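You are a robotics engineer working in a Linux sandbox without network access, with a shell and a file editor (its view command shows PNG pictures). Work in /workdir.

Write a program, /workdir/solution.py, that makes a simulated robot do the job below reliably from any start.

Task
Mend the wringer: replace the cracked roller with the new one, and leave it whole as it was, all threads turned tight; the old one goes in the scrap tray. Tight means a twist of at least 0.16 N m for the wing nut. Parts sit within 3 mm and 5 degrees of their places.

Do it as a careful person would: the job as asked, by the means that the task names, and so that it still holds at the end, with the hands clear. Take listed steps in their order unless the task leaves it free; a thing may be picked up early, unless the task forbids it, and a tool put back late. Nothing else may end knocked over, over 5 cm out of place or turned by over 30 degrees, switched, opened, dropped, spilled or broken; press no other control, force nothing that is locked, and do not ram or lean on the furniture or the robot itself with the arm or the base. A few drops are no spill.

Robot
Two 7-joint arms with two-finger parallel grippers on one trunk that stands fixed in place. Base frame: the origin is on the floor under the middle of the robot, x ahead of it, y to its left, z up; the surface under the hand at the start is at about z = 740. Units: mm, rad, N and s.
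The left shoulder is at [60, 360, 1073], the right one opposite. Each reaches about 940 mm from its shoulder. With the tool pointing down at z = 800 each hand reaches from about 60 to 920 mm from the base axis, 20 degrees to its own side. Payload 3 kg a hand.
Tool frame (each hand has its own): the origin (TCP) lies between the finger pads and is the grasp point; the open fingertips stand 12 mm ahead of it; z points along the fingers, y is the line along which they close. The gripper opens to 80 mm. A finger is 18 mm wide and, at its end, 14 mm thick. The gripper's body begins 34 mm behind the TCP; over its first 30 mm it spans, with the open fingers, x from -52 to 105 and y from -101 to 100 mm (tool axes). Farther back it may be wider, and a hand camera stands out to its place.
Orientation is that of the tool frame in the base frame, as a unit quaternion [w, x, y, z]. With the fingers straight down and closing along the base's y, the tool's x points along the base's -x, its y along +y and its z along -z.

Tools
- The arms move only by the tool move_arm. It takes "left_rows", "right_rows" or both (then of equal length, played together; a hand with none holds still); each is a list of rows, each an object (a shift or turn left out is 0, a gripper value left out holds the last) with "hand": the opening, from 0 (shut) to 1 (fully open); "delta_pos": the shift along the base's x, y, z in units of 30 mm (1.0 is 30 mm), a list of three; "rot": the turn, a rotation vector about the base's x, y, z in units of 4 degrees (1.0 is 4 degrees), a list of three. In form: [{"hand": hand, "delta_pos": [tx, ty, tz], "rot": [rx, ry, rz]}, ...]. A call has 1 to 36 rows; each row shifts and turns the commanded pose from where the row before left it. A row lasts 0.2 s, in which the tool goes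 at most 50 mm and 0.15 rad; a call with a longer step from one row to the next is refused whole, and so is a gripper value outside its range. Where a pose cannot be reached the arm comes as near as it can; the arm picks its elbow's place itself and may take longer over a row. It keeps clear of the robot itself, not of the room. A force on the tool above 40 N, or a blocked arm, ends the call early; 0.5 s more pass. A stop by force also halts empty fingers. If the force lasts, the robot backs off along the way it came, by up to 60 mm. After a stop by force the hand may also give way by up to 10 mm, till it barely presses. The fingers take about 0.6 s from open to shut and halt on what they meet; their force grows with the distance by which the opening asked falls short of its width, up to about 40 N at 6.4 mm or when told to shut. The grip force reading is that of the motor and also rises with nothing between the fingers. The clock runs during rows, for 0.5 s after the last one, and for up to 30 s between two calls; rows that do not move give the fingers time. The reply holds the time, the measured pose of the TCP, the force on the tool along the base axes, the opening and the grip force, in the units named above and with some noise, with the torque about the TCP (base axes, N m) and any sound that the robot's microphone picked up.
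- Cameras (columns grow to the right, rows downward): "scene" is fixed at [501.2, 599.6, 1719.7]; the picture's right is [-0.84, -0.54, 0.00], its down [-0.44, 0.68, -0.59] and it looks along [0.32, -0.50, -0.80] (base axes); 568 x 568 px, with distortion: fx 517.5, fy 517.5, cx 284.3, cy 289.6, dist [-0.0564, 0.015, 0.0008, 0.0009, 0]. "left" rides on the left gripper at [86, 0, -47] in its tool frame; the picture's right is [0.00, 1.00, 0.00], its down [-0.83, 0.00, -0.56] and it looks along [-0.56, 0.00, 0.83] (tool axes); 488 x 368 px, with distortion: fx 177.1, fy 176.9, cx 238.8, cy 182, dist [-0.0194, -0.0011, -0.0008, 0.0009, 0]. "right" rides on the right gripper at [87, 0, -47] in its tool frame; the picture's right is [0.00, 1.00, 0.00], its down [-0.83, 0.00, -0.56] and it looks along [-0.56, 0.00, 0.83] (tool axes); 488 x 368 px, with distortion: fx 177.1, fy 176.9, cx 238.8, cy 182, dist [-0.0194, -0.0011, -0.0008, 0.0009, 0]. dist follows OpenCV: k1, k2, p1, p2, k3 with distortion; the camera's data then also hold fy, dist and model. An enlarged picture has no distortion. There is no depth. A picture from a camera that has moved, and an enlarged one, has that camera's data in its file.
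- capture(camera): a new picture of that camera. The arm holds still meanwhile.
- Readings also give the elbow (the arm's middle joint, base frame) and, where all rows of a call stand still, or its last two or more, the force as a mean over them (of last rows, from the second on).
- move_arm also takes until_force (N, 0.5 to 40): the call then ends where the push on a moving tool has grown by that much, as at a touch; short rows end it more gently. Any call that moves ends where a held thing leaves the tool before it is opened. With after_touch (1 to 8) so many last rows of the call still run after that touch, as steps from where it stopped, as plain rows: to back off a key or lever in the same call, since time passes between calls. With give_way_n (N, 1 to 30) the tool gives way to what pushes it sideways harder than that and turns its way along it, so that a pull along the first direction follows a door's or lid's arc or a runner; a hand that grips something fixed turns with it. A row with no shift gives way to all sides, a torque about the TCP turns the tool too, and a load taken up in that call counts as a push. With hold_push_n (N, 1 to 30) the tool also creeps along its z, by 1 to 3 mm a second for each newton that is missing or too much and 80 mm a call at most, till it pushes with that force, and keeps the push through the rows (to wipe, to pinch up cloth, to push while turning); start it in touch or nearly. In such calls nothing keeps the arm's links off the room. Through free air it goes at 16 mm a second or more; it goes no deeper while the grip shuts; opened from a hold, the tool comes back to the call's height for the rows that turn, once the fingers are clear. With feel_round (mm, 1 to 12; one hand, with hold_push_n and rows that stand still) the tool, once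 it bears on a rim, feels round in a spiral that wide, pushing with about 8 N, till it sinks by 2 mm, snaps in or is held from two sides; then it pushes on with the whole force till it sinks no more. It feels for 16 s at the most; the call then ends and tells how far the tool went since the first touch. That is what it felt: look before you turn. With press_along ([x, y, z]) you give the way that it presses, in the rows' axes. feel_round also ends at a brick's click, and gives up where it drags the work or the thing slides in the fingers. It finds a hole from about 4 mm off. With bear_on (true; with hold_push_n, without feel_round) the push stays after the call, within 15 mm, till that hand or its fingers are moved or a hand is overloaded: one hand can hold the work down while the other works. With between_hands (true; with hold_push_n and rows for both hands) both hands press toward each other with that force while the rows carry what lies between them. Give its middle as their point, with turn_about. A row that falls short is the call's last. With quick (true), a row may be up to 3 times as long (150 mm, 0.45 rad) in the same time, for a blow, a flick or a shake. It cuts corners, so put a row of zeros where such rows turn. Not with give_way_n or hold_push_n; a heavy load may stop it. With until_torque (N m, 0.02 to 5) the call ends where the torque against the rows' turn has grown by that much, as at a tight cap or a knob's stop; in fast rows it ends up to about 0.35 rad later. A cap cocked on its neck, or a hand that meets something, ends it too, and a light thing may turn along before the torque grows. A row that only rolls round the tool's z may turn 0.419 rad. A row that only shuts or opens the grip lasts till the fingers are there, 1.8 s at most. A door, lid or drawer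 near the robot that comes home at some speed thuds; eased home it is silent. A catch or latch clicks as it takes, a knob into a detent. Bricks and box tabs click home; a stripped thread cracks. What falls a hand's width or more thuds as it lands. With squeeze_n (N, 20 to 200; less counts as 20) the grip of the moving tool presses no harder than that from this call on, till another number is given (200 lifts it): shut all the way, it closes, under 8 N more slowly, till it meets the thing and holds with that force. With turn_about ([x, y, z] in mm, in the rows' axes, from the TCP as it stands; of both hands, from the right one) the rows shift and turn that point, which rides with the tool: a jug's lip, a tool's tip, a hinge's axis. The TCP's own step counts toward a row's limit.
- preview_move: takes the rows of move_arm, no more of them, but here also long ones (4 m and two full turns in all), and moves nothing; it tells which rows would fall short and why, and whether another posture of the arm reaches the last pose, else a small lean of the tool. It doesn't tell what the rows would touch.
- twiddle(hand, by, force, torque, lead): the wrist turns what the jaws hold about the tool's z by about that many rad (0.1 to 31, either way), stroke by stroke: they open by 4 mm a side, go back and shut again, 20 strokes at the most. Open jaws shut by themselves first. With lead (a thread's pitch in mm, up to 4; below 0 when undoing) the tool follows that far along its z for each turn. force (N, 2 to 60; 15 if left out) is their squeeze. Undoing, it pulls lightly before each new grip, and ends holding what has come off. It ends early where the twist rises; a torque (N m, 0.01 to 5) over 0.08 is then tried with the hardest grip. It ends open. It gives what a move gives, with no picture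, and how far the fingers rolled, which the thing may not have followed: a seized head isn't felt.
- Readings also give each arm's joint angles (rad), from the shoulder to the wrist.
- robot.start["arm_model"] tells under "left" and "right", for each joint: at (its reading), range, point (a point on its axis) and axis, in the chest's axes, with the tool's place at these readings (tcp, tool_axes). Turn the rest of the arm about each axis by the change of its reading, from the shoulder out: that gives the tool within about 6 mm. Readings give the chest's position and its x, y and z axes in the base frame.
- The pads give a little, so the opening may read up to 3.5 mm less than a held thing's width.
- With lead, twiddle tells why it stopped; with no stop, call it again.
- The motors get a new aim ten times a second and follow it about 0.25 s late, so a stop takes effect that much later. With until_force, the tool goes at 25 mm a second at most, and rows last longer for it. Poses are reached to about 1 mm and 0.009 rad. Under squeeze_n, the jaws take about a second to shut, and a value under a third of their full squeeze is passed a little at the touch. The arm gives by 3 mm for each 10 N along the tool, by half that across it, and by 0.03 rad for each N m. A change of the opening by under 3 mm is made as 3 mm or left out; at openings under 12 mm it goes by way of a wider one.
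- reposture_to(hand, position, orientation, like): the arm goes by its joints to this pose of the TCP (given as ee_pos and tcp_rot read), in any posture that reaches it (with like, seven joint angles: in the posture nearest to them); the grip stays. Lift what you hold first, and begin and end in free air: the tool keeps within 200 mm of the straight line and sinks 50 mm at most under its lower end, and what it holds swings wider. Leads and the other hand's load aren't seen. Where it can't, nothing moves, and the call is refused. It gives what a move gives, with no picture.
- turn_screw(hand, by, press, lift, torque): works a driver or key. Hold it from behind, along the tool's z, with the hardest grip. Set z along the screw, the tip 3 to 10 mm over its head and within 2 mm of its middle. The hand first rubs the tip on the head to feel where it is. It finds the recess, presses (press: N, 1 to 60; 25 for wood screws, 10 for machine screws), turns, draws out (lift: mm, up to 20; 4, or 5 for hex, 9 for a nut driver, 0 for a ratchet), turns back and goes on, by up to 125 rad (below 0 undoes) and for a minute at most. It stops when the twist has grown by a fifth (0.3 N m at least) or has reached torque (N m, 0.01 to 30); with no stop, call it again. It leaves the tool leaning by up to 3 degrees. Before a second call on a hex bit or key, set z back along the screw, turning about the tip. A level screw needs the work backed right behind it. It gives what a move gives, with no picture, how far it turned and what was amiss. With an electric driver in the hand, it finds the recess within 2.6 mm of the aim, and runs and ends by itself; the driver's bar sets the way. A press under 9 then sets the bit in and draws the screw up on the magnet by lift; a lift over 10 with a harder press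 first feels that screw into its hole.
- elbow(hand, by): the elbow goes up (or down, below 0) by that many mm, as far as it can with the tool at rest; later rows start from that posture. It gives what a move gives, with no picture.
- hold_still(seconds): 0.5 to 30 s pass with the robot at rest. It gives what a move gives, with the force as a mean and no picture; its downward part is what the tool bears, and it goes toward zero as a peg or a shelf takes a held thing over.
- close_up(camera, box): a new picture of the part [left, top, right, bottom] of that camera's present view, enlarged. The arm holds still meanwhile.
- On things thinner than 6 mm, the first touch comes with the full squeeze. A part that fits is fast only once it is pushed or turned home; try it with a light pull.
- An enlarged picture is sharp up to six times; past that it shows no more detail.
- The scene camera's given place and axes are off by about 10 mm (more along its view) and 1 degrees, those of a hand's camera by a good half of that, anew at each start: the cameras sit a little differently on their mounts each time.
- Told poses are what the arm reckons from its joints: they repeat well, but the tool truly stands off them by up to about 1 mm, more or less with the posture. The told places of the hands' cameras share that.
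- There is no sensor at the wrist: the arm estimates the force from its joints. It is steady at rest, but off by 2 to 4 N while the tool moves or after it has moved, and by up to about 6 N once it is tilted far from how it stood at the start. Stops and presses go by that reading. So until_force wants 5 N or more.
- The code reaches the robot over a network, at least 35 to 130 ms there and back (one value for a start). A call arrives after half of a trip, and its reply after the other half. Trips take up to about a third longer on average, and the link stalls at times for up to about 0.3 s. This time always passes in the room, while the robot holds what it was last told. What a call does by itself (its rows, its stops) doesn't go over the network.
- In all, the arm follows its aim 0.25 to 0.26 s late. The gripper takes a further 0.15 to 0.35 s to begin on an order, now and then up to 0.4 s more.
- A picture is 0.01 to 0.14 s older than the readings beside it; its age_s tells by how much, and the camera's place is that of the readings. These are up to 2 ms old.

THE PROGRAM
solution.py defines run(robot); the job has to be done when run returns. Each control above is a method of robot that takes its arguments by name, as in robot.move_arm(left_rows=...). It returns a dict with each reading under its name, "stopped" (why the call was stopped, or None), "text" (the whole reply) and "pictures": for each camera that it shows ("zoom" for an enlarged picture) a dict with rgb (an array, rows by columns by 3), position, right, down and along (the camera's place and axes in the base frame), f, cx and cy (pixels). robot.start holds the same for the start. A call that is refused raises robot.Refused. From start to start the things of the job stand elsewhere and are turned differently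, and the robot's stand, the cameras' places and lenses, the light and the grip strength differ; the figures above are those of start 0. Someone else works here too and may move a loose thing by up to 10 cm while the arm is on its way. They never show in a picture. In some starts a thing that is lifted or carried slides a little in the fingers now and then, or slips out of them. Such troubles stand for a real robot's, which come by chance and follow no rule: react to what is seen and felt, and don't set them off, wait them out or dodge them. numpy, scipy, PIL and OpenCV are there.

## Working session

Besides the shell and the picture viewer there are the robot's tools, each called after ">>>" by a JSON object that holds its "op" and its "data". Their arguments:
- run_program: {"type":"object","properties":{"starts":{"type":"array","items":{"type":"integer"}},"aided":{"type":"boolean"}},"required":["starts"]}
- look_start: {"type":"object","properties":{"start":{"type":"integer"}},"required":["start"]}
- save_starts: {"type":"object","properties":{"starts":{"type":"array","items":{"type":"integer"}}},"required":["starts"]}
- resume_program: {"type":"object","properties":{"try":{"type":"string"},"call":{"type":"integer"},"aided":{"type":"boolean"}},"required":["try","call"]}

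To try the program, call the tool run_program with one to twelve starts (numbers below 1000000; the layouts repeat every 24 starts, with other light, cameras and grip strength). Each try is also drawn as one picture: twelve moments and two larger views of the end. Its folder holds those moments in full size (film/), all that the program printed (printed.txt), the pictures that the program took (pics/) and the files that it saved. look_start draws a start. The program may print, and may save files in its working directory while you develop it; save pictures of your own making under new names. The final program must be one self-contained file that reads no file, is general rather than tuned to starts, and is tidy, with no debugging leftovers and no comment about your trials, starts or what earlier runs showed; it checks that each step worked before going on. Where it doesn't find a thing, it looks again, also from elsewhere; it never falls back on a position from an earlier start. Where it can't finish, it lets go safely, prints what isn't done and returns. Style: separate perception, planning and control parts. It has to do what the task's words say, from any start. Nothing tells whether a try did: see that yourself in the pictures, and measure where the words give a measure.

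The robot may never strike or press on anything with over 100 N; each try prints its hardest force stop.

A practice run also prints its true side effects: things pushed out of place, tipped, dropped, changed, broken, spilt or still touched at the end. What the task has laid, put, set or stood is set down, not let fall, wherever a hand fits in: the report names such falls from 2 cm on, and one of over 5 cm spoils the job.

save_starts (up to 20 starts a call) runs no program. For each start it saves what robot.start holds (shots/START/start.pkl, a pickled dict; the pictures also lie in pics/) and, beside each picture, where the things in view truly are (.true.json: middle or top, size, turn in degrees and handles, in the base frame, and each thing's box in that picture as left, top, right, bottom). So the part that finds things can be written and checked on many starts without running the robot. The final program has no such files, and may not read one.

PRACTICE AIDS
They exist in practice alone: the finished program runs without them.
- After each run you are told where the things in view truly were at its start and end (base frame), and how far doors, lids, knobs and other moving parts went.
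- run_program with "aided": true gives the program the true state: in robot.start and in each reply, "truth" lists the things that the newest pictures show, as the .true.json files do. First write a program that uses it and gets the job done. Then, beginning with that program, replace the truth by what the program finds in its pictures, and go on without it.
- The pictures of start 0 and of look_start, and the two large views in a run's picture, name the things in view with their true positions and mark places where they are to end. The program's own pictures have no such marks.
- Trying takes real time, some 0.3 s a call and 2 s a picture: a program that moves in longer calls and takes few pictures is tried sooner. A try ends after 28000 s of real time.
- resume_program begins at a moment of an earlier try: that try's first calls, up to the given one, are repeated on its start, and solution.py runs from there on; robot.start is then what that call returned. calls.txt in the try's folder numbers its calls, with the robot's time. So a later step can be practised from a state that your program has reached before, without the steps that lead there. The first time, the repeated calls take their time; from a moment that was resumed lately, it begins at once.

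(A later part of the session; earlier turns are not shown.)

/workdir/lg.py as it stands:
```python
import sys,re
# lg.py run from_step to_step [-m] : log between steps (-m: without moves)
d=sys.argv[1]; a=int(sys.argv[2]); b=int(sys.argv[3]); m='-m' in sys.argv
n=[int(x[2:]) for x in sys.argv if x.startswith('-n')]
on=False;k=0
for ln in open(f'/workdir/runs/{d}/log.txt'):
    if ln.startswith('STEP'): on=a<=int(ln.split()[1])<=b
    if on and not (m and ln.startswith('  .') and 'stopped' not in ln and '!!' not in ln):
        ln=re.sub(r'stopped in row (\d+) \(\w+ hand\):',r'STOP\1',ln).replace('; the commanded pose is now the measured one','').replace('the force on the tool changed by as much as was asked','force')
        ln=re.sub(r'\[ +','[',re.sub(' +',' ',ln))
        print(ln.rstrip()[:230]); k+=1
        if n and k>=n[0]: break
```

```bash
cd /workdir; python3 lg.py 021_start27 4 4 | cut -c1-220 | tail -12; python3 lg.py 021_start27 6 6 | cut -c1-220 | head -50
```

```text
 .224 t384 l n8 [719.9 0.9 888. ] y-90.0 F[0.6 0.3 2. ] Tz-0.11 g44.4 j7=-0.94
 .225 t385 l n1 [719.9 1.2 888.3] y-90.0 F[0.9 0.2 1.7] Tz-0.09 g21.9 j7=-0.94
 .226 t388 l n12 [720. 0.8 934.2] y-89.8 F[-0.1 0.4 -1.6] Tz-0.19 g21.9 j7=-0.95
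 fit40 inspect_grip yoke q=0.95 [721.1 2.6 921.3|90.0 p0.2 r-0.1] from [720.7 1.3 921.0|89.9 p0.1 r-0.2] n5 0.3s
 .228 t395 l n29 [807. 461. 805.5] y-14.9 F[0.1 0.5 -0.4] Tz-0.14 g21.9 j7=-0.39
 fit41 inspect_grip yoke q=1.00 [809.1 461.1 792.7|165.0 p-1.3 r-0.1] from [807.7 461.2 792.6|164.9 p-0.4 r-0.2] n5 0.4s
 .230 t396 l n2 [807.1 461.1 805.5] y-14.9 F[0. 0.1 -0.6] Tz-0.18 g21.9 j7=-0.39
 .231 t399 l n10 [808. 461. 775.8] y-14.9 F[-0.9 1.4 1.2] Tz-0.07 g21.9 j7=-0.39 STOP10 force; the commanded pose now lies on the row's line, as far along as t
 .232 t400 l n1 [807.5 460.9 775.7] y-14.9 F[-0.3 1.2 1.2] Tz-0.12 g33.9 j7=-0.39
 .233 t402 l n6 [807.8 461.1 846.2] y-14.9 F[0.4 -0.1 0.5] Tz-0.10 g33.9 j7=-0.39
 fit42 confirm yoke q=0.98 [809.3 461.5 763.5|165.0 p0.1 r0.0] from [808.6 460.9 763.0|164.9 p0.0 r0.0] n1 0.1s
 done [809.3 461.5 763.5|165.0 p0.1 r0.0] truth [([809.0, 461.0, 763.0], -15.0, 0)]
STEP 6 fit the new roller call 263 t=470.2
 .264 t479 r n13 [559.3 -400.3 1089.4] y-0.1 F[-2.6 -3.1 -2. ] Tz-0.06 g55.5 j7=-0.07
 .265 t481 l n1 [559.2 399.4 1089.5] y-0.2 F[0.5 0.2 1.1] Tz-0.05 g66.0 j7=-0.07
 .266 t484 l n12 [608.2 177.9 830.2] y9.2 F[-0.9 2.2 0.2] Tz-0.18 g66.0 j7=0.95
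 fit53 confirm roller q=0.94 [701.8 194.4 762.7|9.7 p-0.2 r-0.2] from [701.0 193.6 761.5|9.3 p-0.8 r0.0] n1 0.1s
 .268 t485 l n4 [621.1 180.8 794.9] y9.8 F[-0.3 2.5 0.4] Tz-0.12 g66.0 j7=0.98
 .269 t488 l n9 [631.1 181.9 763.5] y9.8 F[0.9 1.5 0.4] Tz-0.10 g66.0 j7=0.99
 .270 t490 l n1 [631. 182.1 763.8] y9.6 F[1.3 1.7 0.1] Tz-0.19 g43.5 j7=0.98
 .271 t492 l n7 [630. 182.1 788.2] y9.6 F[0.4 1.4 -3.9] Tz-0.16 g43.8 j7=0.96
 fit54 inspect_grip roller q=0.99 [700.8 194.5 781.1|9.6 p-5.0 r0.3] from [700.8 194.0 787.2|9.7 p-0.2 r0.1] n5 0.5s
 .273 t498 l n23 [653.6 562.9 794.2] y-15.2 F[-1.8 0.6 2.7] Tz-0.18 g45.0 j7=-0.52
 fit55 inspect_grip roller q=0.41 [722.3 543.7 784.2|-14.4 p-5.7 r0.7] from [723.0 544.7 793.7|-15.4 p0.5 r0.3] n5 0.5s
 .275 t500 l n2 [653.6 562.9 794.1] y-15.4 F[-3.6 1. 3.4] Tz-0.21 g45.0 j7=-0.53
 .276 t502 l n11 [654.1 562.8 775. ] y-15.0 F[-0.6 1.9 -0.3] Tz-0.15 g43.8 j7=-0.52 STOP7 force; the commanded pose now lies on the row's line, as far along as th
 .277 t503 l n3 [654.3 563.2 804.1] y-15.3 F[-1.4 0.3 -4. ] Tz-0.23 g43.2 j7=-0.52
 .278 t507 l n11 [829.8 581. 794.6] y-30.0 F[-6.7 1.6 3.5] Tz-0.24 g42.9 j7=-0.81
 fit56 inspect_grip roller q=0.48 [891.5 546.8 807.7|-29.0 p7.8 r0.2] from [892.4 546.4 793.2|-29.9 p-0.1 r0.1] n5 0.5s
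 .280 t508 l n2 [830. 581. 794.4] y-29.9 F[-4.5 2.6 2.9] Tz-0.12 g42.9 j7=-0.81
 .281 t510 l n11 [830.3 581.7 772.7] y-29.8 F[-0.4 2.2 2. ] Tz-0.01 g42.9 j7=-0.82 STOP8 force; the commanded pose now lies on the row's line, as far along as th
 .282 t512 l n1 [830.3 580.3 772.9] y-29.8 F[-1. 1.7 0.9] Tz-0.04 g54.9 j7=-0.82
 .283 t513 l n6 [806.1 593.9 836.4] y-29.8 F[-0.5 1.5 -1.8] Tz-0.10 g54.9 j7=-0.82
 fit57 confirm roller q=0.19 [897.0 555.0 765.3|-30.8 p1.8 r-0.1] from [892.9 546.3 762.0|-30.1 p0.0 r0.0] n1 0.1s
 .286 t516 l n10 [792. 540.4 954.8] y0.1 F[-0.1 -0.1 -0.2] Tz-0.11 g54.9 j7=-0.11
 fit58 sightings roller q=0.40 [983.2 509.2 765.8|149.5 p0.6 r0.1] from [976.9 510.3 762.0|158.8 p0.0 r0.0] n1 0.1s
 fit59 sightings roller q=0.41 [949.2 525.1 762.2|150.4 p2.1 r-0.2] from [952.9 526.3 762.0|144.4 p0.0 r0.0] n1 0.1s
 fit60 sightings roller q=0.26 [889.5 481.1 761.3|151.7 p1.9 r-0.1] from [880.9 478.3 762.0|158.8 p0.0 r0.0] n1 0.1s
 .292 t520 l n10 [618.4 324.7 968.3] y-0.1 F[1.4 1. 0.4] Tz-0.20 g54.9 j7=0.15
 fit61 sightings roller q=0.26 [904.6 611.8 760.6|47.9 p-4.9 r0.2] from [892.7 598.5 762.0|43.3 p0.0 r0.0] n1 0.1s
 fit62 sightings roller q=0.24 [601.5 -12.6 762.6|160.1 p2.3 r0.3] from [600.7 -9.5 762.0|151.6 p0.0 r0.0] n1 0.1s
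 fit63 sightings roller q=0.17 [775.7 599.7 767.8|140.7 p-2.1 r-0.2] from [764.7 590.5 762.0|144.4 p0.0 r0.0] n1 0.1s
 .297 t523 l n7 [559.2 399.4 1089.9] y-0.1 F[0.6 0. 1.2] Tz-0.07 g54.9 j7=-0.09
 .299 t526 r n14 [673.9 -394.8 966.5] y80.2 F[-2.3 -2.4 -2.1] Tz-0.02 g55.5 j7=-1.30
 fit64 sightings roller q=0.39 [687.6 -517.9 761.2|30.2 p0.1 r0.2] from [676.7 -521.5 762.0|36.1 p0.0 r0.0] n1 0.1s
 fit65 sightings roller q=0.35 [790.4 -154.5 762.2|88.7 p-2.5 r0.1] from [800.7 -169.5 762.0|72.2 p0.0 r0.0] n1 0.1s
 fit66 sightings roller q=0.23 [779.8 -105.6 762.0|7.2 p0.0 r0.0] from [780.7 -105.5 762.0|7.2 p0.0 r0.0] n1 0.0s
 .304 t531 r n14 [559.1 -400.2 1089.5] y0.1 F[-0.7 0.1 -1.2] Tz-0.03 g55.5 j7=-0.07
 .306 t534 l n14 [619. -4.8 968.5] y0.1 F[-0.2 1. -0.1] Tz-0.12 g54.9 j7=0.74
 fit67 sightings roller q=0.25 [602.1 -199.2 761.4|3.3 p-1.7 r0.4] from [584.7 -203.5 762.0|0.0 p0.0 r0.0] n1 0.1s
 fit68 sightings roller q=0.13 [613.5 -299.6 758.9|19.0 p-2.8 r0.3] from [600.7 -283.5 762.0|21.7 p0.0 r0.0] n1 0.1s
 fit69 sightings roller q=0.56 [1020.6 110.8 761.8|-19.1 p-3.6 r0.5] from [1016.7 104.5 762.0|0.0 p0.0 r0.0] n1 0.0s
 .312 t539 l n17 [792.7 541.7 954.4] y-0.0 F[-1. 0.5 -0.4] Tz-0.01 g54.9 j7=-0.09
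 fit70 sightings roller q=0.37 [983.3 508.5 766.9|149.2 p0.1 r0.3] from [976.9 510.3 762.0|158.8 p0.0 r0.0] n1 0.1s
 fit71 sightings roller q=0.45 [951.8 529.2 764.0|150.3 p2.0 r0.2] from [952.9 526.3 762.0|144.4 p0.0 r0.0] n1 0.1s
 fit72 sightings roller q=0.27 [874.7 489.8 760.6|151.8 p1.8 r-0.1] from [872.9 482.3 762.0|158.8 p0.0 r0.0] n1 0.1s
 .318 t544 l n15 [664.6 390.2 969.3] y-80.2 F[1.4 1.5 0.7] Tz-0.09 g54.9 j7=-1.11
 fit73 sightings roller q=0.54 [939.2 542.5 766.5|143.6 p-5.7 r0.3] from [952.7 534.5 762.0|137.2 p0.0 r0.0] n1 0.1s
 fit74 sightings roller q=0.24 [792.6 72.1 763.7|112.1 p1.5 r-0.1] from [792.7 82.5 762.0|108.3 p0.0 r0.0] n1 0.1s
 fit75 sightings roller q=0.15 [878.3 567.8 760.5|153.8 p-1.2 r-0.5] from [884.7 574.5 762.0|166.0 p0.0 r0.0] n1 0.1s
 .323 t549 l n14 [560.1 400.1 1090. ] y0.0 F[0.4 -0.1 1. ] Tz-0.10 g54.9 j7=-0.10
 .325 t551 r n7 [614.6 -334.4 966.8] y0.0 F[-1.5 -0.3 1.1] Tz0.01 g55.5 j7=0.05
```

View /workdir/runs/021_start27/film.png

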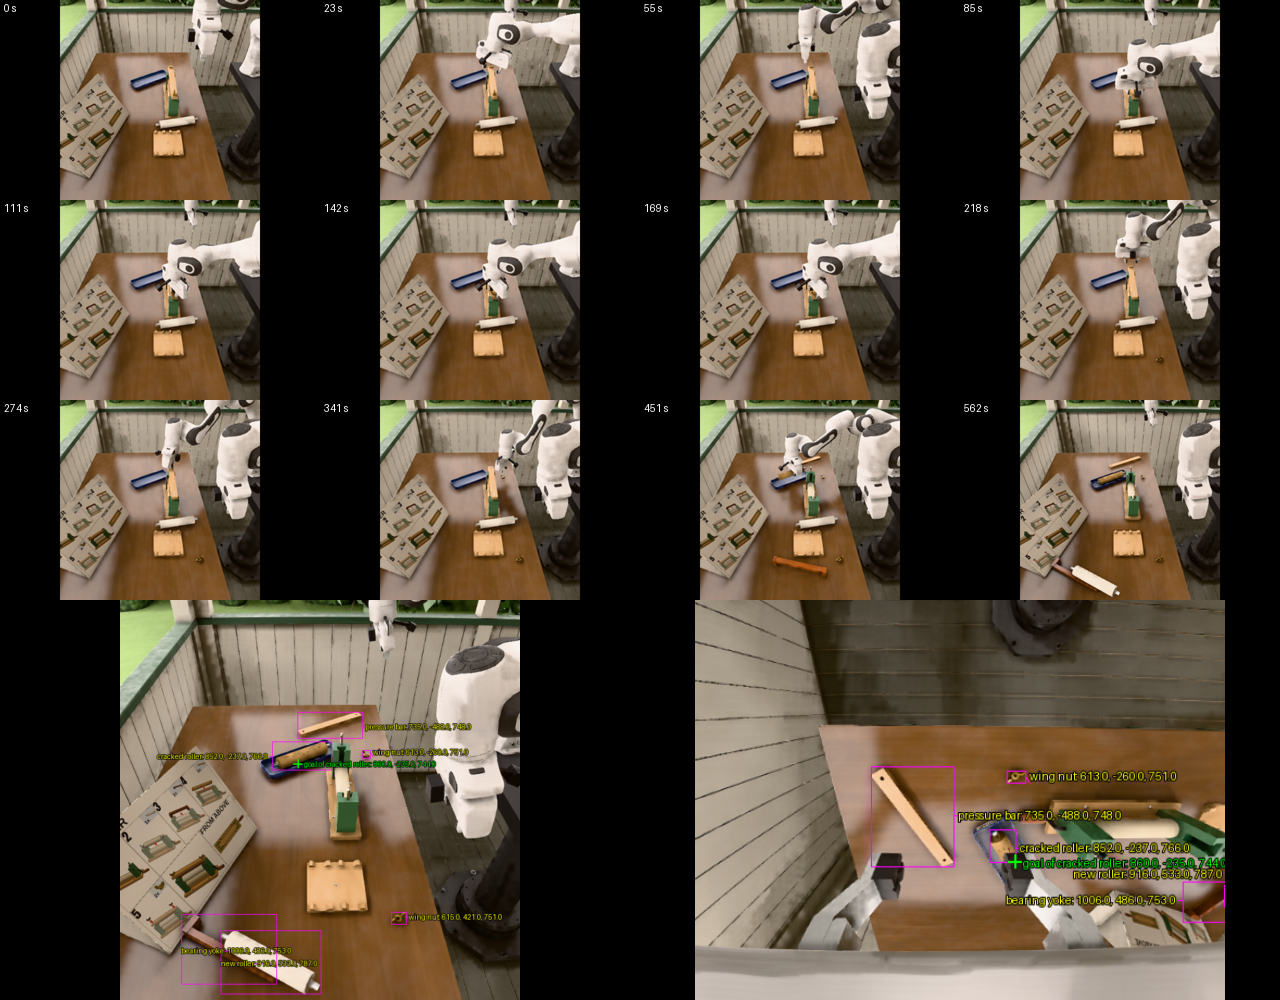

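```bash
cd /workdir && python3 lg.py 021_start45 6 6 | cut -c1-200 | head -64; python3 lg.py 021_start38 6 6 | cut -c1-200 | head -24
```

```text
STEP 6 fit the new roller call 292 t=476.6
 .293 t487 r n8 [559.4 -400.5 1090.4] y-0.1 F[0.1 0.5 0.1] Tz0.08 g55.4 j7=-0.07
 .294 t488 l n1 [559.7 399.4 1089.9] y-0.1 F[-0.4 1.2 -3. ] Tz-0.03 g66.3 j7=-0.07
 .295 t491 l n14 [595.6 53.2 829.8] y22.0 F[-0.8 -0.8 -0.4] Tz-0.05 g66.3 j7=1.49
 fit63 confirm roller q=0.89 [683.7 88.8 762.8|22.0 p-0.1 r0.2] from [682.6 89.1 762.4|22.2 p-0.2 r0.0] n1 0.1s
 .297 t493 l n4 [607.8 57.4 794.5] y22.1 F[2. -0.7 2.4] Tz0.03 g66.3 j7=1.51
 .298 t496 l n9 [617.2 61.1 763.6] y22.1 F[1.9 -0.2 2.9] Tz0.21 g66.3 j7=1.54
 .299 t497 l n1 [617.1 61.2 763.7] y22.1 F[1.8 -0.1 2.9] Tz0.30 g43.9 j7=1.54
 .300 t499 l n7 [616.5 61.7 788.7] y22.1 F[2. -0.4 -5.1] Tz-0.12 g43.9 j7=1.51
 fit64 inspect_grip roller q=0.92 [683.6 89.4 782.7|21.8 p-3.6 r0.1] from [683.6 88.9 787.9|21.9 p-0.1 r0.1] n5 0.6s
 .302 t503 l n23 [644.3 160.6 871.6] y3.8 F[-2.4 0.7 -0.2] Tz-0.24 g47.3 j7=0.92 STOP10 the force on the tool passed its limit at 40 N (the readings are from after the stop); the commanded pose is now
Setback (fit the new roller): STOP10 the force on the tool passed its limit at 40 N (the readings are from after the stop).
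 .303 t504 l n4 [645.1 162.5 899.2] y3.9 F[1.1 0.3 -4.8] Tz-0.18 g47.3 j7=0.85
 .304 t508 l n16 [733. 438. 792.1] y-29.7 F[-3.7 -0.3 -3.2] Tz-0.14 g44.5 j7=-0.41
 fit65 inspect_grip roller q=0.76 [793.4 402.8 776.0|-31.3 p-9.5 r-0.4] from [795.7 402.4 791.1|-30.0 p0.2 r-0.1] n5 0.6s
 .306 t510 l n3 [733. 437.3 796.1] y-28.2 F[0.2 -0.1 -4.6] Tz-0.22 g43.9 j7=-0.44
 .307 t513 l n10 [733.2 436.8 766.5] y-28.4 F[0.7 0.8 -2.9] Tz-0.40 g43.5 j7=-0.45 STOP10 force; the commanded pose now lies on the row's line, as far along as t
 .308 t514 l n1 [733.3 436.9 766.6] y-28.4 F[1.8 1.1 -2.5] Tz-0.20 g55.8 j7=-0.45
 .309 t516 l n6 [701.5 454.2 826.2] y-28.4 F[-0.3 0.2 -3. ] Tz-0.17 g55.8 j7=-0.47
 fit66 confirm roller q=0.89 [794.1 401.4 762.8|-29.8 p0.1 r-0.1] from [796.5 402.1 762.3|-30.1 p0.0 r0.0] n1 0.2s
 .311 t518 l n1 [701.5 454.1 826.1] y-28.4 F[-0.3 0.2 -3. ] Tz-0.17 g65.6 j7=-0.47
 .312 t521 l n8 [804.3 395.3 833.1] y-30.0 F[0.2 -1. 0.2] Tz0.11 g65.6 j7=-0.34
 fit67 confirm roller q=1.00 [791.4 403.8 763.6|-29.8 p-0.3 r-0.1] from [794.1 401.4 762.8|-29.8 p0.1 r0.0] n1 0.1s
 .314 t522 l n4 [801.9 398.1 796.3] y-30.0 F[0.9 0.7 -0.6] Tz0.04 g65.6 j7=-0.33
 .315 t524 l n8 [801.8 398. 764.8] y-29.7 F[1.1 -0.2 0.9] Tz-0.02 g65.6 j7=-0.33
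 .316 t527 l n1 [801.3 397.8 764.6] y-29.7 F[0.5 -2. 0.6] Tz-0.03 g43.2 j7=-0.34
 .317 t529 l n7 [802. 398.3 789.3] y-29.7 F[0.5 0. -6.2] Tz-0.03 g43.5 j7=-0.34
 fit68 inspect_grip roller q=1.00 [792.2 404.4 786.7|-29.8 p0.0 r0.0] from [791.8 403.6 788.1|-29.9 p-0.2 r0.1] n5 0.4s
 .319 t536 l n31 [719.8 -111.9 921.3] y-89.9 F[-0.7 1.1 -3.9] Tz-0.05 g43.5 j7=-0.55
 fit69 inspect_grip roller q=0.92 [719.8 -100.1 919.2|-90.0 p0.2 r17.7] from [718.6 -100.4 920.3|-90.1 p-0.1 r17.7] n5 0.4s
 .321 t538 l n2 [719.9 -111.8 921.5] y-89.9 F[-0.7 1. -3.9] Tz-0.05 g43.5 j7=-0.55
 .323 t542 r n17 [712.5 -282.3 1020.3] y84.9 F[-0.5 -0.1 -0.5] Tz0.33 g55.4 j7=-1.57
 .326 t545 r n12 [530.4 -299.6 1108.7] y24.9 F[0.2 0.1 1. ] Tz0.32 g55.4 j7=-0.51
 fit70 sight roller q=0.71 [720.3 -103.6 920.7|-90.0 p0.4 r18.1] from [720.4 -100.3 920.5|-90.0 p0.0 r18.1] n1 0.1s
 .328 t546 l n2 [720.3 -109. 907.3] y-89.8 F[0. 0.5 -4.9] Tz-0.04 g43.5 j7=-0.53
 .329 t551 l n19 [719.8 -109.4 846.1] y-90.0 F[-2.1 0.3 -3.2] Tz-0.17 g43.2 j7=-0.50 STOP19 force; the commanded pose now lies on the row's line, as far along as t
 .330 t552 l n1 [719.9 -109.4 846.3] y-90.0 F[-2. 0.9 -0.5] Tz-0.06 g55.4 j7=-0.50
 .331 t554 l n6 [698.3 -110.1 912.5] y-90.0 F[1.6 0.3 -2.4] Tz-0.07 g55.4 j7=-0.48
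 .333 t556 r n7 [631.9 -336.3 1067.4] y54.9 F[0.4 -1.2 1.2] Tz0.36 g55.4 j7=-1.22
 .336 t559 r n8 [711.3 -282.7 1019.2] y85.2 F[0.5 -0.4 1. ] Tz0.42 g55.4 j7=-1.59
 fit71 sight roller q=0.93 [720.6 -103.5 845.4|-90.1 p-0.1 r18.3] from [720.0 -101.1 845.4|-90.0 p-0.3 r18.3] n1 0.1s
Setback (fit the new roller): the new roller does not sit in its place.
 .338 t560 l n4 [684. -110.2 955.5] y-89.9 F[1.5 -0.5 -1.8] Tz-0.04 g55.4 j7=-0.49
 .339 t566 l n17 [559.5 401.3 1089.8] y0.4 F[1.7 -2. -2.8] Tz-0.01 g55.4 j7=-0.09
 .340 t567 r n1 [711.6 -282.6 1020.1] y85.0 F[-0.6 0.2 -0.5] Tz0.38 g65.6 j7=-1.59
 .341 t570 r n9 [720.4 -91.6 916.1] y89.6 F[0.4 0.9 -0.6] Tz0.34 g65.6 j7=-1.16
 fit72 confirm roller q=1.00 [720.4 -104.6 845.3|-90.1 p-0.3 r-0.0] from [720.6 -103.5 845.4|-90.1 p-0.1 r0.0] n1 0.1s
 .343 t571 r n4 [720.8 -92.5 878. ] y90.2 F[0.2 0. 1.3] Tz0.25 g65.6 j7=-1.17
 .344 t573 r n8 [720.6 -92.8 845.8] y90.2 F[1.5 1.1 0.3] Tz0.31 g65.6 j7=-1.17
 .345 t575 r n1 [720.7 -93.6 846.8] y89.8 F[0.7 1.4 3.1] Tz0.36 g43.2 j7=-1.17
 .346 t580 r n20 [720.2 -93.3 921.7] y89.8 F[2.2 -0.2 -4.7] Tz0.10 g43.2 j7=-1.17
 fit73 inspect_grip roller q=0.96 [719.7 -103.9 920.8|-90.1 p0.0 r0.1] from [720.0 -103.9 920.8|-90.1 p-0.4 r0.0] n5 0.4s
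 .348 t582 r n6 [720.1 -90.1 921.7] y89.8 F[-2.2 -0.5 -5.4] Tz0.06 g43.2 j7=-1.16
 fit74 inspect_grip roller q=0.93 [719.2 -100.6 920.3|-90.1 p0.4 r-0.0] from [719.5 -100.6 920.4|-90.1 p-0.0 r0.0] n5 0.4s
 .350 t584 r n2 [720.1 -90. 921.8] y89.8 F[-2.2 -0.4 -5.2] Tz0.07 g43.2 j7=-1.16
 .352 t588 l n17 [710. 79.1 1018.8] y-84.9 F[0.2 0.7 -1.8] Tz0.01 g55.4 j7=-1.02
 .355 t591 l n11 [583.5 70.9 1065.5] y-25.2 F[0.3 -0.1 -1.8] Tz-0.07 g55.4 j7=0.10
 fit75 sight roller q=0.80 [720.1 -99.6 919.1|-90.0 p-0.1 r0.1] from [720.2 -100.6 920.1|-90.1 p-0.1 r0.1] n1 0.1s
 .357 t592 r n2 [720.3 -90.9 909. ] y89.8 F[-1.1 0.8 -4.4] Tz0.16 g43.2 j7=-1.17
 .358 t597 r n19 [720.4 -90.7 847. ] y89.8 F[-0.5 0.3 -3.1] Tz0.05 g43.2 j7=-1.17 STOP19 force; the commanded pose now lies on the row's line, as far along as
 .359 t598 r n1 [720.4 -90.7 847.1] y89.8 F[-1.1 0.5 -0.3] Tz0.07 g55.1 j7=-1.17
 .360 t600 r n6 [719.5 -90.2 916.6] y89.8 F[0.8 -1.3 -0.8] Tz0.19 g55.1 j7=-1.16
 .362 t601 l n4 [583.5 70.9 1065.5] y-25.3 F[0.2 -1. -1.4] Tz-0.02 g55.4 j7=0.10
 .365 t604 l n11 [709.9 79. 1018.5] y-85.2 F[0.2 -0.9 -2.4] Tz0.19 g55.4 j7=-1.04
STEP 6 fit the new roller call 267 t=433.2
 .268 t443 r n13 [559.4 -400. 1090.2] y0.1 F[0. 0.3 -0.2] Tz-0.11 g55.2 j7=-0.07
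 .269 t444 l n1 [560.4 399.5 1090.8] y0.0 F[-0.6 1.5 1.6] Tz0.00 g66.0 j7=-0.08
 .270 t448 l n16 [630.3 108.5 833.4] y-83.7 F[1.9 0.6 0.1] Tz0.08 g66.0 j7=-0.95
 fit53 confirm roller q=0.85 [638.8 41.8 763.4|96.7 p-1.1 r0.1] from [637.9 42.3 762.6|96.4 p-0.1 r0.0] n1 0.1s
 .272 t450 l n4 [630.9 105.1 795.5] y-83.1 F[0.2 0.4 1.8] Tz-0.06 g66.0 j7=-0.94
 .273 t452 l n9 [632.2 101.3 763.7] y-83.3 F[-0.1 0.6 2.2] Tz0.20 g66.0 j7=-0.93
 .274 t454 l n1 [632.2 101.3 763.9] y-83.3 F[0.2 0.6 1.5] Tz0.27 g43.6 j7=-0.92
 .275 t456 l n7 [632.2 101. 788.9] y-83.3 F[0.9 0.5 -1.8] Tz-0.24 g43.6 j7=-0.93
 fit54 inspect_grip roller q=0.54 [639.3 42.8 787.4|96.3 p0.3 r0.3] from [639.3 42.9 788.6|96.7 p-1.0 r0.2] n5 0.5s
 .277 t463 l n29 [744.1 431.6 794.6] y-30.2 F[-0.7 0.4 -3.3] Tz0.04 g43.6 j7=-0.63
 fit55 inspect_grip roller q=0.56 [794.5 402.5 783.4|149.5 p9.3 r0.1] from [795.1 401.9 793.1|149.7 p-0.1 r0.1] n5 0.5s
 .279 t465 l n2 [743.9 431.7 794.2] y-30.1 F[-0.4 0.4 -3. ] Tz0.05 g43.6 j7=-0.63
 .280 t467 l n11 [743.6 432.3 771.9] y-29.8 F[0.6 0.8 -1.7] Tz0.07 g43.6 j7=-0.63 STOP8 force; the commanded pose now lies on the row's line, as far along as th
 .281 t468 l n3 [743.6 431.7 802.1] y-29.8 F[0. 0.1 -1.1] Tz-0.05 g43.6 j7=-0.62
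 .282 t472 l n15 [616.9 185.4 794.6] y-90.1 F[0.5 0.9 -2.4] Tz0.01 g43.6 j7=-1.12
 fit56 inspect_grip roller q=0.57 [617.1 126.8 788.9|89.8 p3.9 r-0.3] from [616.8 126.8 792.6|89.9 p0.4 r-0.2] n5 0.5s
 .284 t474 l n2 [616.8 185.8 793.5] y-90.0 F[0.5 0.6 -2.5] Tz0.04 g43.6 j7=-1.12
 .285 t476 l n10 [616.7 187. 763.7] y-90.4 F[1.2 0.7 -1.6] Tz-0.02 g43.6 j7=-1.14 STOP10 force; the commanded pose now lies on the row's line, as far along as t
 .286 t477 l n1 [616.9 185.1 763.8] y-89.9 F[1.3 0.2 1.5] Tz0.09 g56.6 j7=-1.11
 .287 t479 l n6 [616.8 194.6 833.4] y-89.9 F[1.1 0.6 2.1] Tz-0.07 g56.6 j7=-1.17
 fit57 confirm roller q=0.77 [617.5 125.9 762.6|89.7 p0.1 r0.1] from [616.3 127.2 762.3|90.0 p0.0 r0.0] n1 0.1s
 .289 t483 l n1 [616.8 194.1 833.2] y-89.9 F[1. 0.3 2. ] Tz-0.05 g66.6 j7=-1.16
 .290 t485 l n7 [617.8 112.1 833.6] y-90.0 F[-0.7 -0.7 1.5] Tz0.11 g66.6 j7=-0.90
```

```bash
cd /workdir && python3 lg.py 021_start45 10 10 | cut -c1-200 | grep -B6 -A6 Setback; echo; python3 lg.py 021_start34 3 3 | cut -c1-200 | grep -B3 -A26 Setback; python3 lg.py 021_start34 9 9 | cut -c1-200 | grep -B3 -A16 Setback
```

```text
 .553 t932 r n1 [720.1 -235.1 927.8] y-34.8 F[-1. -1. -1.2] Tz0.18 g54.1 j7=0.68
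 .554 t935 r n8 [719.1 -234.5 927.6] y146.1 F[-0.8 0. -1.4] Tz0.27 g54.1 j7=-2.26
 .555 t935 r n1 [719.2 -234.5 927.7] y145.6 F[-0.3 -0.3 -1.7] Tz0.29 g54.1 j7=-2.25
 .556 t937 r n1 [719.5 -234.6 927.7] y145.6 F[1.2 -1.3 -2. ] Tz0.27 g17.3 j7=-2.25
 .557 t939 r n8 [720.2 -235.1 926.7] y-34.8 F[4.3 0.1 -0.4] Tz0.40 g17.3 j7=0.70
 .558 t940 r n2 [720.2 -235.1 926.7] y-34.8 F[6.7 0.8 -7.5] Tz0.38 g17.3 j7=0.70
Setback (screw on the right wing nut): the right hand fell short.
 .559 t942 r n1 [720.2 -235.1 926.7] y-35.0 F[0.3 0.3 -0.7] Tz0.35 g54.1 j7=0.70
 .560 t944 r n4 [719.3 -234.3 976.8] y-34.6 F[-1.2 -1.5 -1.4] Tz0.18 g54.1 j7=0.71
 .561 t945 r n4 [719.5 -234.9 988.3] y-34.1 F[-1. 0.1 0. ] Tz0.15 g54.1 j7=0.70
 .563 t947 r n8 [719.4 -234.9 987.8] y146.3 F[-0.2 0.1 0.3] Tz0.33 g54.1 j7=-2.29
 fit106 take_hold nut q=0.75 [719.5 -235.1 928.5|-37.4 p0.1 r-0.4] from [719.7 -235.2 928.4|-36.6 p0.1 r-0.3] n6 1.1s
 .565 t950 r n3 [718.6 -234.6 964.2] y142.9 F[-0.4 -1.9 1.4] Tz0.40 g54.1 j7=-2.23

 .213 t355 l n11 [770. 47.8 952.3] y-90.0 F[1.2 0. -2.7] Tz-0.22 g33.7 j7=-1.03
 fit36 inspect_grip bar q=0.99 [770.4 48.1 947.9|89.8 p-0.0 r0.1] from [770.9 48.1 948.5|89.9 p-0.2 r0.1] n5 0.3s
 .215 t359 l n16 [616.1 -20.1 847.8] y-90.0 F[0.7 1.4 0.9] Tz0.08 g0.0 j7=-0.73 STOP13 the held thing left the tool !!heard: thud
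Setback (take off the pressure bar): the pressure bar slipped out of the fingers.
 .216 t361 l n1 [616.1 -20. 847.6] y-90.0 F[0.8 1.4 0.4] Tz0.02 g53.7 j7=-0.73
 .217 t362 l n4 [616.2 -20.1 892.6] y-90.0 F[2.1 0.7 -0.2] Tz-0.11 g53.7 j7=-0.75
 .218 t363 r n1 [559.7 -399.6 1089.8] y-0.2 F[0. 0.5 0.3] Tz-0.05 g54.1 j7=-0.07
 .219 t367 l n16 [559.7 400.1 1090.9] y0.1 F[1. 0.4 0.1] Tz-0.10 g53.7 j7=-0.07
 .221 t370 r n13 [554.5 -13.1 970.7] y-0.2 F[-0.6 -0.2 -0.3] Tz-0.17 g54.1 j7=0.60
 fit37 sightings bar q=1.00 [616.2 -19.8 747.1|90.1 p0.1 r-0.3] from [616.1 -15.7 747.5|88.0 p0.0 r0.0] n1 0.1s
 fit38 sightings bar q=0.12 [976.5 -430.7 747.4|157.0 p0.0 r0.0] from [976.1 -431.7 747.5|156.0 p0.0 r0.0] n1 0.1s
 fit39 sightings bar q=0.14 [985.2 -413.3 744.9|140.7 p-1.7 r-0.1] from [1008.1 -391.7 747.5|132.0 p0.0 r0.0] n1 0.1s
 .228 t375 r n13 [583.6 -88.7 956.9] y69.6 F[-1.4 0.5 1.3] Tz-0.17 g54.1 j7=-0.64
 fit42 verify bar q=0.98 [616.6 -19.8 746.6|90.1 p0.2 r-0.5] from [616.2 -19.8 747.1|90.1 p0.1 r-0.3] n1 0.1s
 done [616.6 -19.8 746.6|90.1 p0.2 r-0.5] truth [([616.0, -19.0, 748.0], -90.0, 0)]
 .375 t652 l n7 [649.7 183.3 778.3] y-32.6 F[0.6 -0.2 0.5] Tz-0.16 g17.0 j7=-0.20
 fit69 inspect_grip nut q=0.96 [649.6 183.2 775.3|147.1 p-0.5 r0.3] from [649.7 183.7 775.7|147.3 p0.1 r0.1] n3 0.4s
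 .377 t656 l n24 [673.5 183.8 959.6] y-10.6 F[0. -1.5 0.1] Tz0.04 g0.0 j7=0.12 STOP11 the held thing left the tool !!heard: thud
Setback (screw on the left wing nut): the left wing nut slipped out of the fingers.
 .378 t657 l n1 [673.4 183.4 959.8] y-10.6 F[0. -1. -0.1] Tz0.02 g53.7 j7=0.12
 .379 t659 l n5 [673.8 183.9 1004.5] y-10.6 F[-0.9 1. -0.8] Tz0.03 g53.7 j7=0.12
 .381 t661 l n6 [586.3 182.6 999.5] y-0.2 F[0.5 1.1 0.4] Tz0.10 g53.7 j7=0.30
 fit70 sightings nut q=0.85 [656.7 184.4 749.7|152.3 p-0.1 r-0.7] from [653.6 181.3 750.5|140.0 p0.0 r0.0] n6 0.5s
 fit71 sightings nut q=0.34 [651.8 181.4 747.6|-44.8 p-14.8 r75.1] from [653.6 181.3 748.5|140.0 p0.0 r90.0] n12 0.9s
 fit72 sightings nut q=0.45 [657.5 189.5 737.5|162.2 p25.7 r49.4] from [653.6 181.3 747.2|140.0 p0.0 r58.0] n12 0.8s
 fit73 sightings nut q=0.34 [723.9 54.9 750.2|90.1 p-0.1 r-0.8] from [713.6 61.3 750.5|60.0 p0.0 r0.0] n6 0.4s
 fit74 sightings nut q=0.52 [733.2 61.9 748.7|63.5 p5.6 r84.4] from [713.6 61.3 748.5|60.0 p0.0 r90.0] n12 0.7s
 fit75 sightings nut q=0.43 [726.2 65.6 746.3|68.8 p-7.3 r56.7] from [713.6 61.3 747.2|60.0 p0.0 r58.0] n12 0.7s
 fit76 sightings nut q=0.33 [730.1 191.8 749.9|142.9 p2.8 r0.4] from [713.6 165.3 750.5|40.0 p0.0 r0.0] n6 0.4s
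 fit77 sightings nut q=0.42 [732.4 163.4 749.9|67.7 p8.7 r81.2] from [713.6 165.3 748.5|40.0 p0.0 r90.0] n12 0.7s
 fit78 sightings nut q=0.42 [719.3 168.7 751.0|-89.7 p0.6 r57.1] from [713.6 165.3 747.2|40.0 p0.0 r58.0] n12 0.7s
 .388 t671 l n13 [622.2 278.8 976.5] y-70.4 F[0.3 0.1 -0.4] Tz0.14 g53.7 j7=-1.03
 fit81 verify nut q=0.82 [656.1 184.3 751.2|152.2 p0.1 r0.3] from [656.7 184.4 749.7|152.3 p-0.1 r-0.7] n1 0.1s
 .390 t676 l n1 [622.2 278.7 976.6] y-70.3 F[0.5 0.1 -0.3] Tz0.13 g39.8 j7=-1.03
 .391 t679 l n10 [656.1 184.8 823.2] y-27.9 F[1.6 -1.2 1. ] Tz-0.03 g39.8 j7=-0.17
```

```bash
cd /workdir && python3 lg.py 021_start38 11 13 | grep -A22 "grew" | grep -v "n8 \|n9 " | cut -c1-130 | head -60
```

```text
 .518 t892 l n36 [721.3 34.3 930.6] y-8.5 F[-1.3 0.7 1.3] Tz0.25 g16.5 j7=0.33 STOP7 the torque grew by the amount asked
 . still 0.25 -0.01
 .520 t894 l n1 [721. 34.4 930.6] y-10.4 F[-2. -0.2 2.2] Tz0.63 g16.8 j7=0.29
 . still 0.64 -0.01
 .522 t895 l n1 [720.8 34.4 930.3] y-13.0 F[-3.3 0. 1. ] Tz0.94 g17.3 j7=0.26
 . still 0.93 0.0
 .524 t898 l n1 [722.1 34. 930.5] y-14.5 F[-0.2 0.3 1.8] Tz0.16 g54.3 j7=0.24
 .525 t899 l n4 [721.1 34. 985.8] y-14.5 F[0.1 0.5 2.2] Tz-0.08 g54.3 j7=0.23
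 done [720.6 34.3 925.2|-12.9 p0.3 r-0.2] truth [([720.0, 34.0, 926.0], 24.0, 0), ([720.0, -234.0, 927.0], -35.0, 0)]
STEP 12 tighten the right wing nut call 525 t=899.0
 .526 t902 l n13 [560.2 400.2 1089.5] y-0.2 F[-0.3 0.1 0.7] Tz0.00 g54.3 j7=-0.07
 .527 t905 r n10 [719.9 -233.4 983.7] y-34.3 F[-0.5 -0.3 0.1] Tz0.02 g54.0 j7=0.69
 fit82 take_hold nut q=0.88 [720.2 -234.2 928.5|144.7 p0.1 r0.1] from [720.1 -234.1 928.6|144.9 p0.3 r-0.0] n6 1.1s
 .531 t909 r n3 [720.1 -234. 961.4] y144.7 F[-0.5 -1. -0.7] Tz-0.14 g54.0 j7=-2.29
 .533 t913 r n1 [720.4 -234.5 929.4] y144.7 F[0.2 -2.6 -0.5] Tz-0.05 g17.0 j7=-2.27
 . still 0.05 -0.06
 .535 t922 r n36 [719.5 -234. 928.7] y-34.3 F[-0.5 -0.7 -0.3] Tz0.01 g17.0 j7=0.65
 .536 t923 r n1 [720.3 -233.4 929. ] y-34.3 F[-1.2 0.9 -0.3] Tz-0.04 g54.0 j7=0.65
 .538 t926 r n1 [719.9 -234.2 929.2] y145.8 F[0.9 -0.4 -0.2] Tz-0.10 g54.0 j7=-2.28
 .539 t928 r n1 [719.8 -234.3 929.5] y145.8 F[0.3 -1.2 0.9] Tz-0.07 g16.9 j7=-2.28
--
 .550 t958 r n36 [720.1 -234.3 931.9] y144.8 F[-0.6 -1. 0.4] Tz0.41 g16.5 j7=-2.27 STOP2 the torque grew by the amount asked
 . still 0.06 0.28
 .552 t959 r n1 [720. -234.2 931.9] y143.1 F[-0.6 -0.9 -1. ] Tz0.78 g16.6 j7=-2.24
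 . still 0.06 0.78
 .554 t962 r n1 [720. -234.3 931.9] y141.5 F[0.6 0. -0.8] Tz-0.03 g53.7 j7=-2.21
 .555 t963 r n4 [720.1 -234.4 986.2] y141.5 F[1.4 -0.3 0. ] Tz-0.02 g53.7 j7=-2.22
 done [720.2 -234.2 926.6|-37.1 p-0.1 r-0.1] truth [([720.0, 34.0, 926.0], 24.0, 0), ([720.0, -234.0, 926.0], 179.0, 0)]
STEP 13 tighten the left wing nut call 555 t=963.0
 .556 t968 r n22 [560.1 -399.4 1089.5] y-0.5 F[1.3 1. -0.5] Tz-0.02 g53.7 j7=-0.06
 .557 t974 l n25 [720.8 35. 983.4] y-161.5 F[0.1 0. 2.7] Tz0.10 g54.3 j7=-2.25
 fit83 take_hold nut q=0.92 [720.7 34.6 925.6|23.5 p0.1 r-0.1] from [720.6 34.3 925.2|-12.9 p0.3 r-0.2] n6 1.3s
 .561 t978 l n3 [721.1 35. 961.2] y23.2 F[0.3 0. 2.2] Tz0.12 g54.3 j7=0.78
 .563 t982 l n1 [721.4 34.9 929.2] y23.2 F[1.3 0.3 2. ] Tz0.27 g16.9 j7=0.78
 . still 0.27 0.01
 .565 t985 l n36 [720.3 34.4 929.1] y-12.0 F[-1.4 -1.2 2.4] Tz0.30 g16.9 j7=0.21 STOP8 the torque grew by the amount asked
 . still 0.3 -0.02
 .567 t987 l n1 [720.1 34.4 929.1] y-13.2 F[-1. -1.1 1.4] Tz1.18 g17.2 j7=0.18
 . still 1.15 0.0
 .569 t990 l n1 [720.2 34.5 929.1] y-15.3 F[0.1 0.4 1.1] Tz0.07 g54.2 j7=0.15
 .570 t991 l n4 [720.3 34.7 984.1] y-15.3 F[1.8 0.4 1.4] Tz-0.06 g54.2 j7=0.16
 done [720.7 34.6 925.5|-12.8 p0.2 r-0.0] truth [([720.0, 34.0, 926.0], 24.0, 0), ([720.0, -234.0, 926.0], 179.0, 0)]
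```

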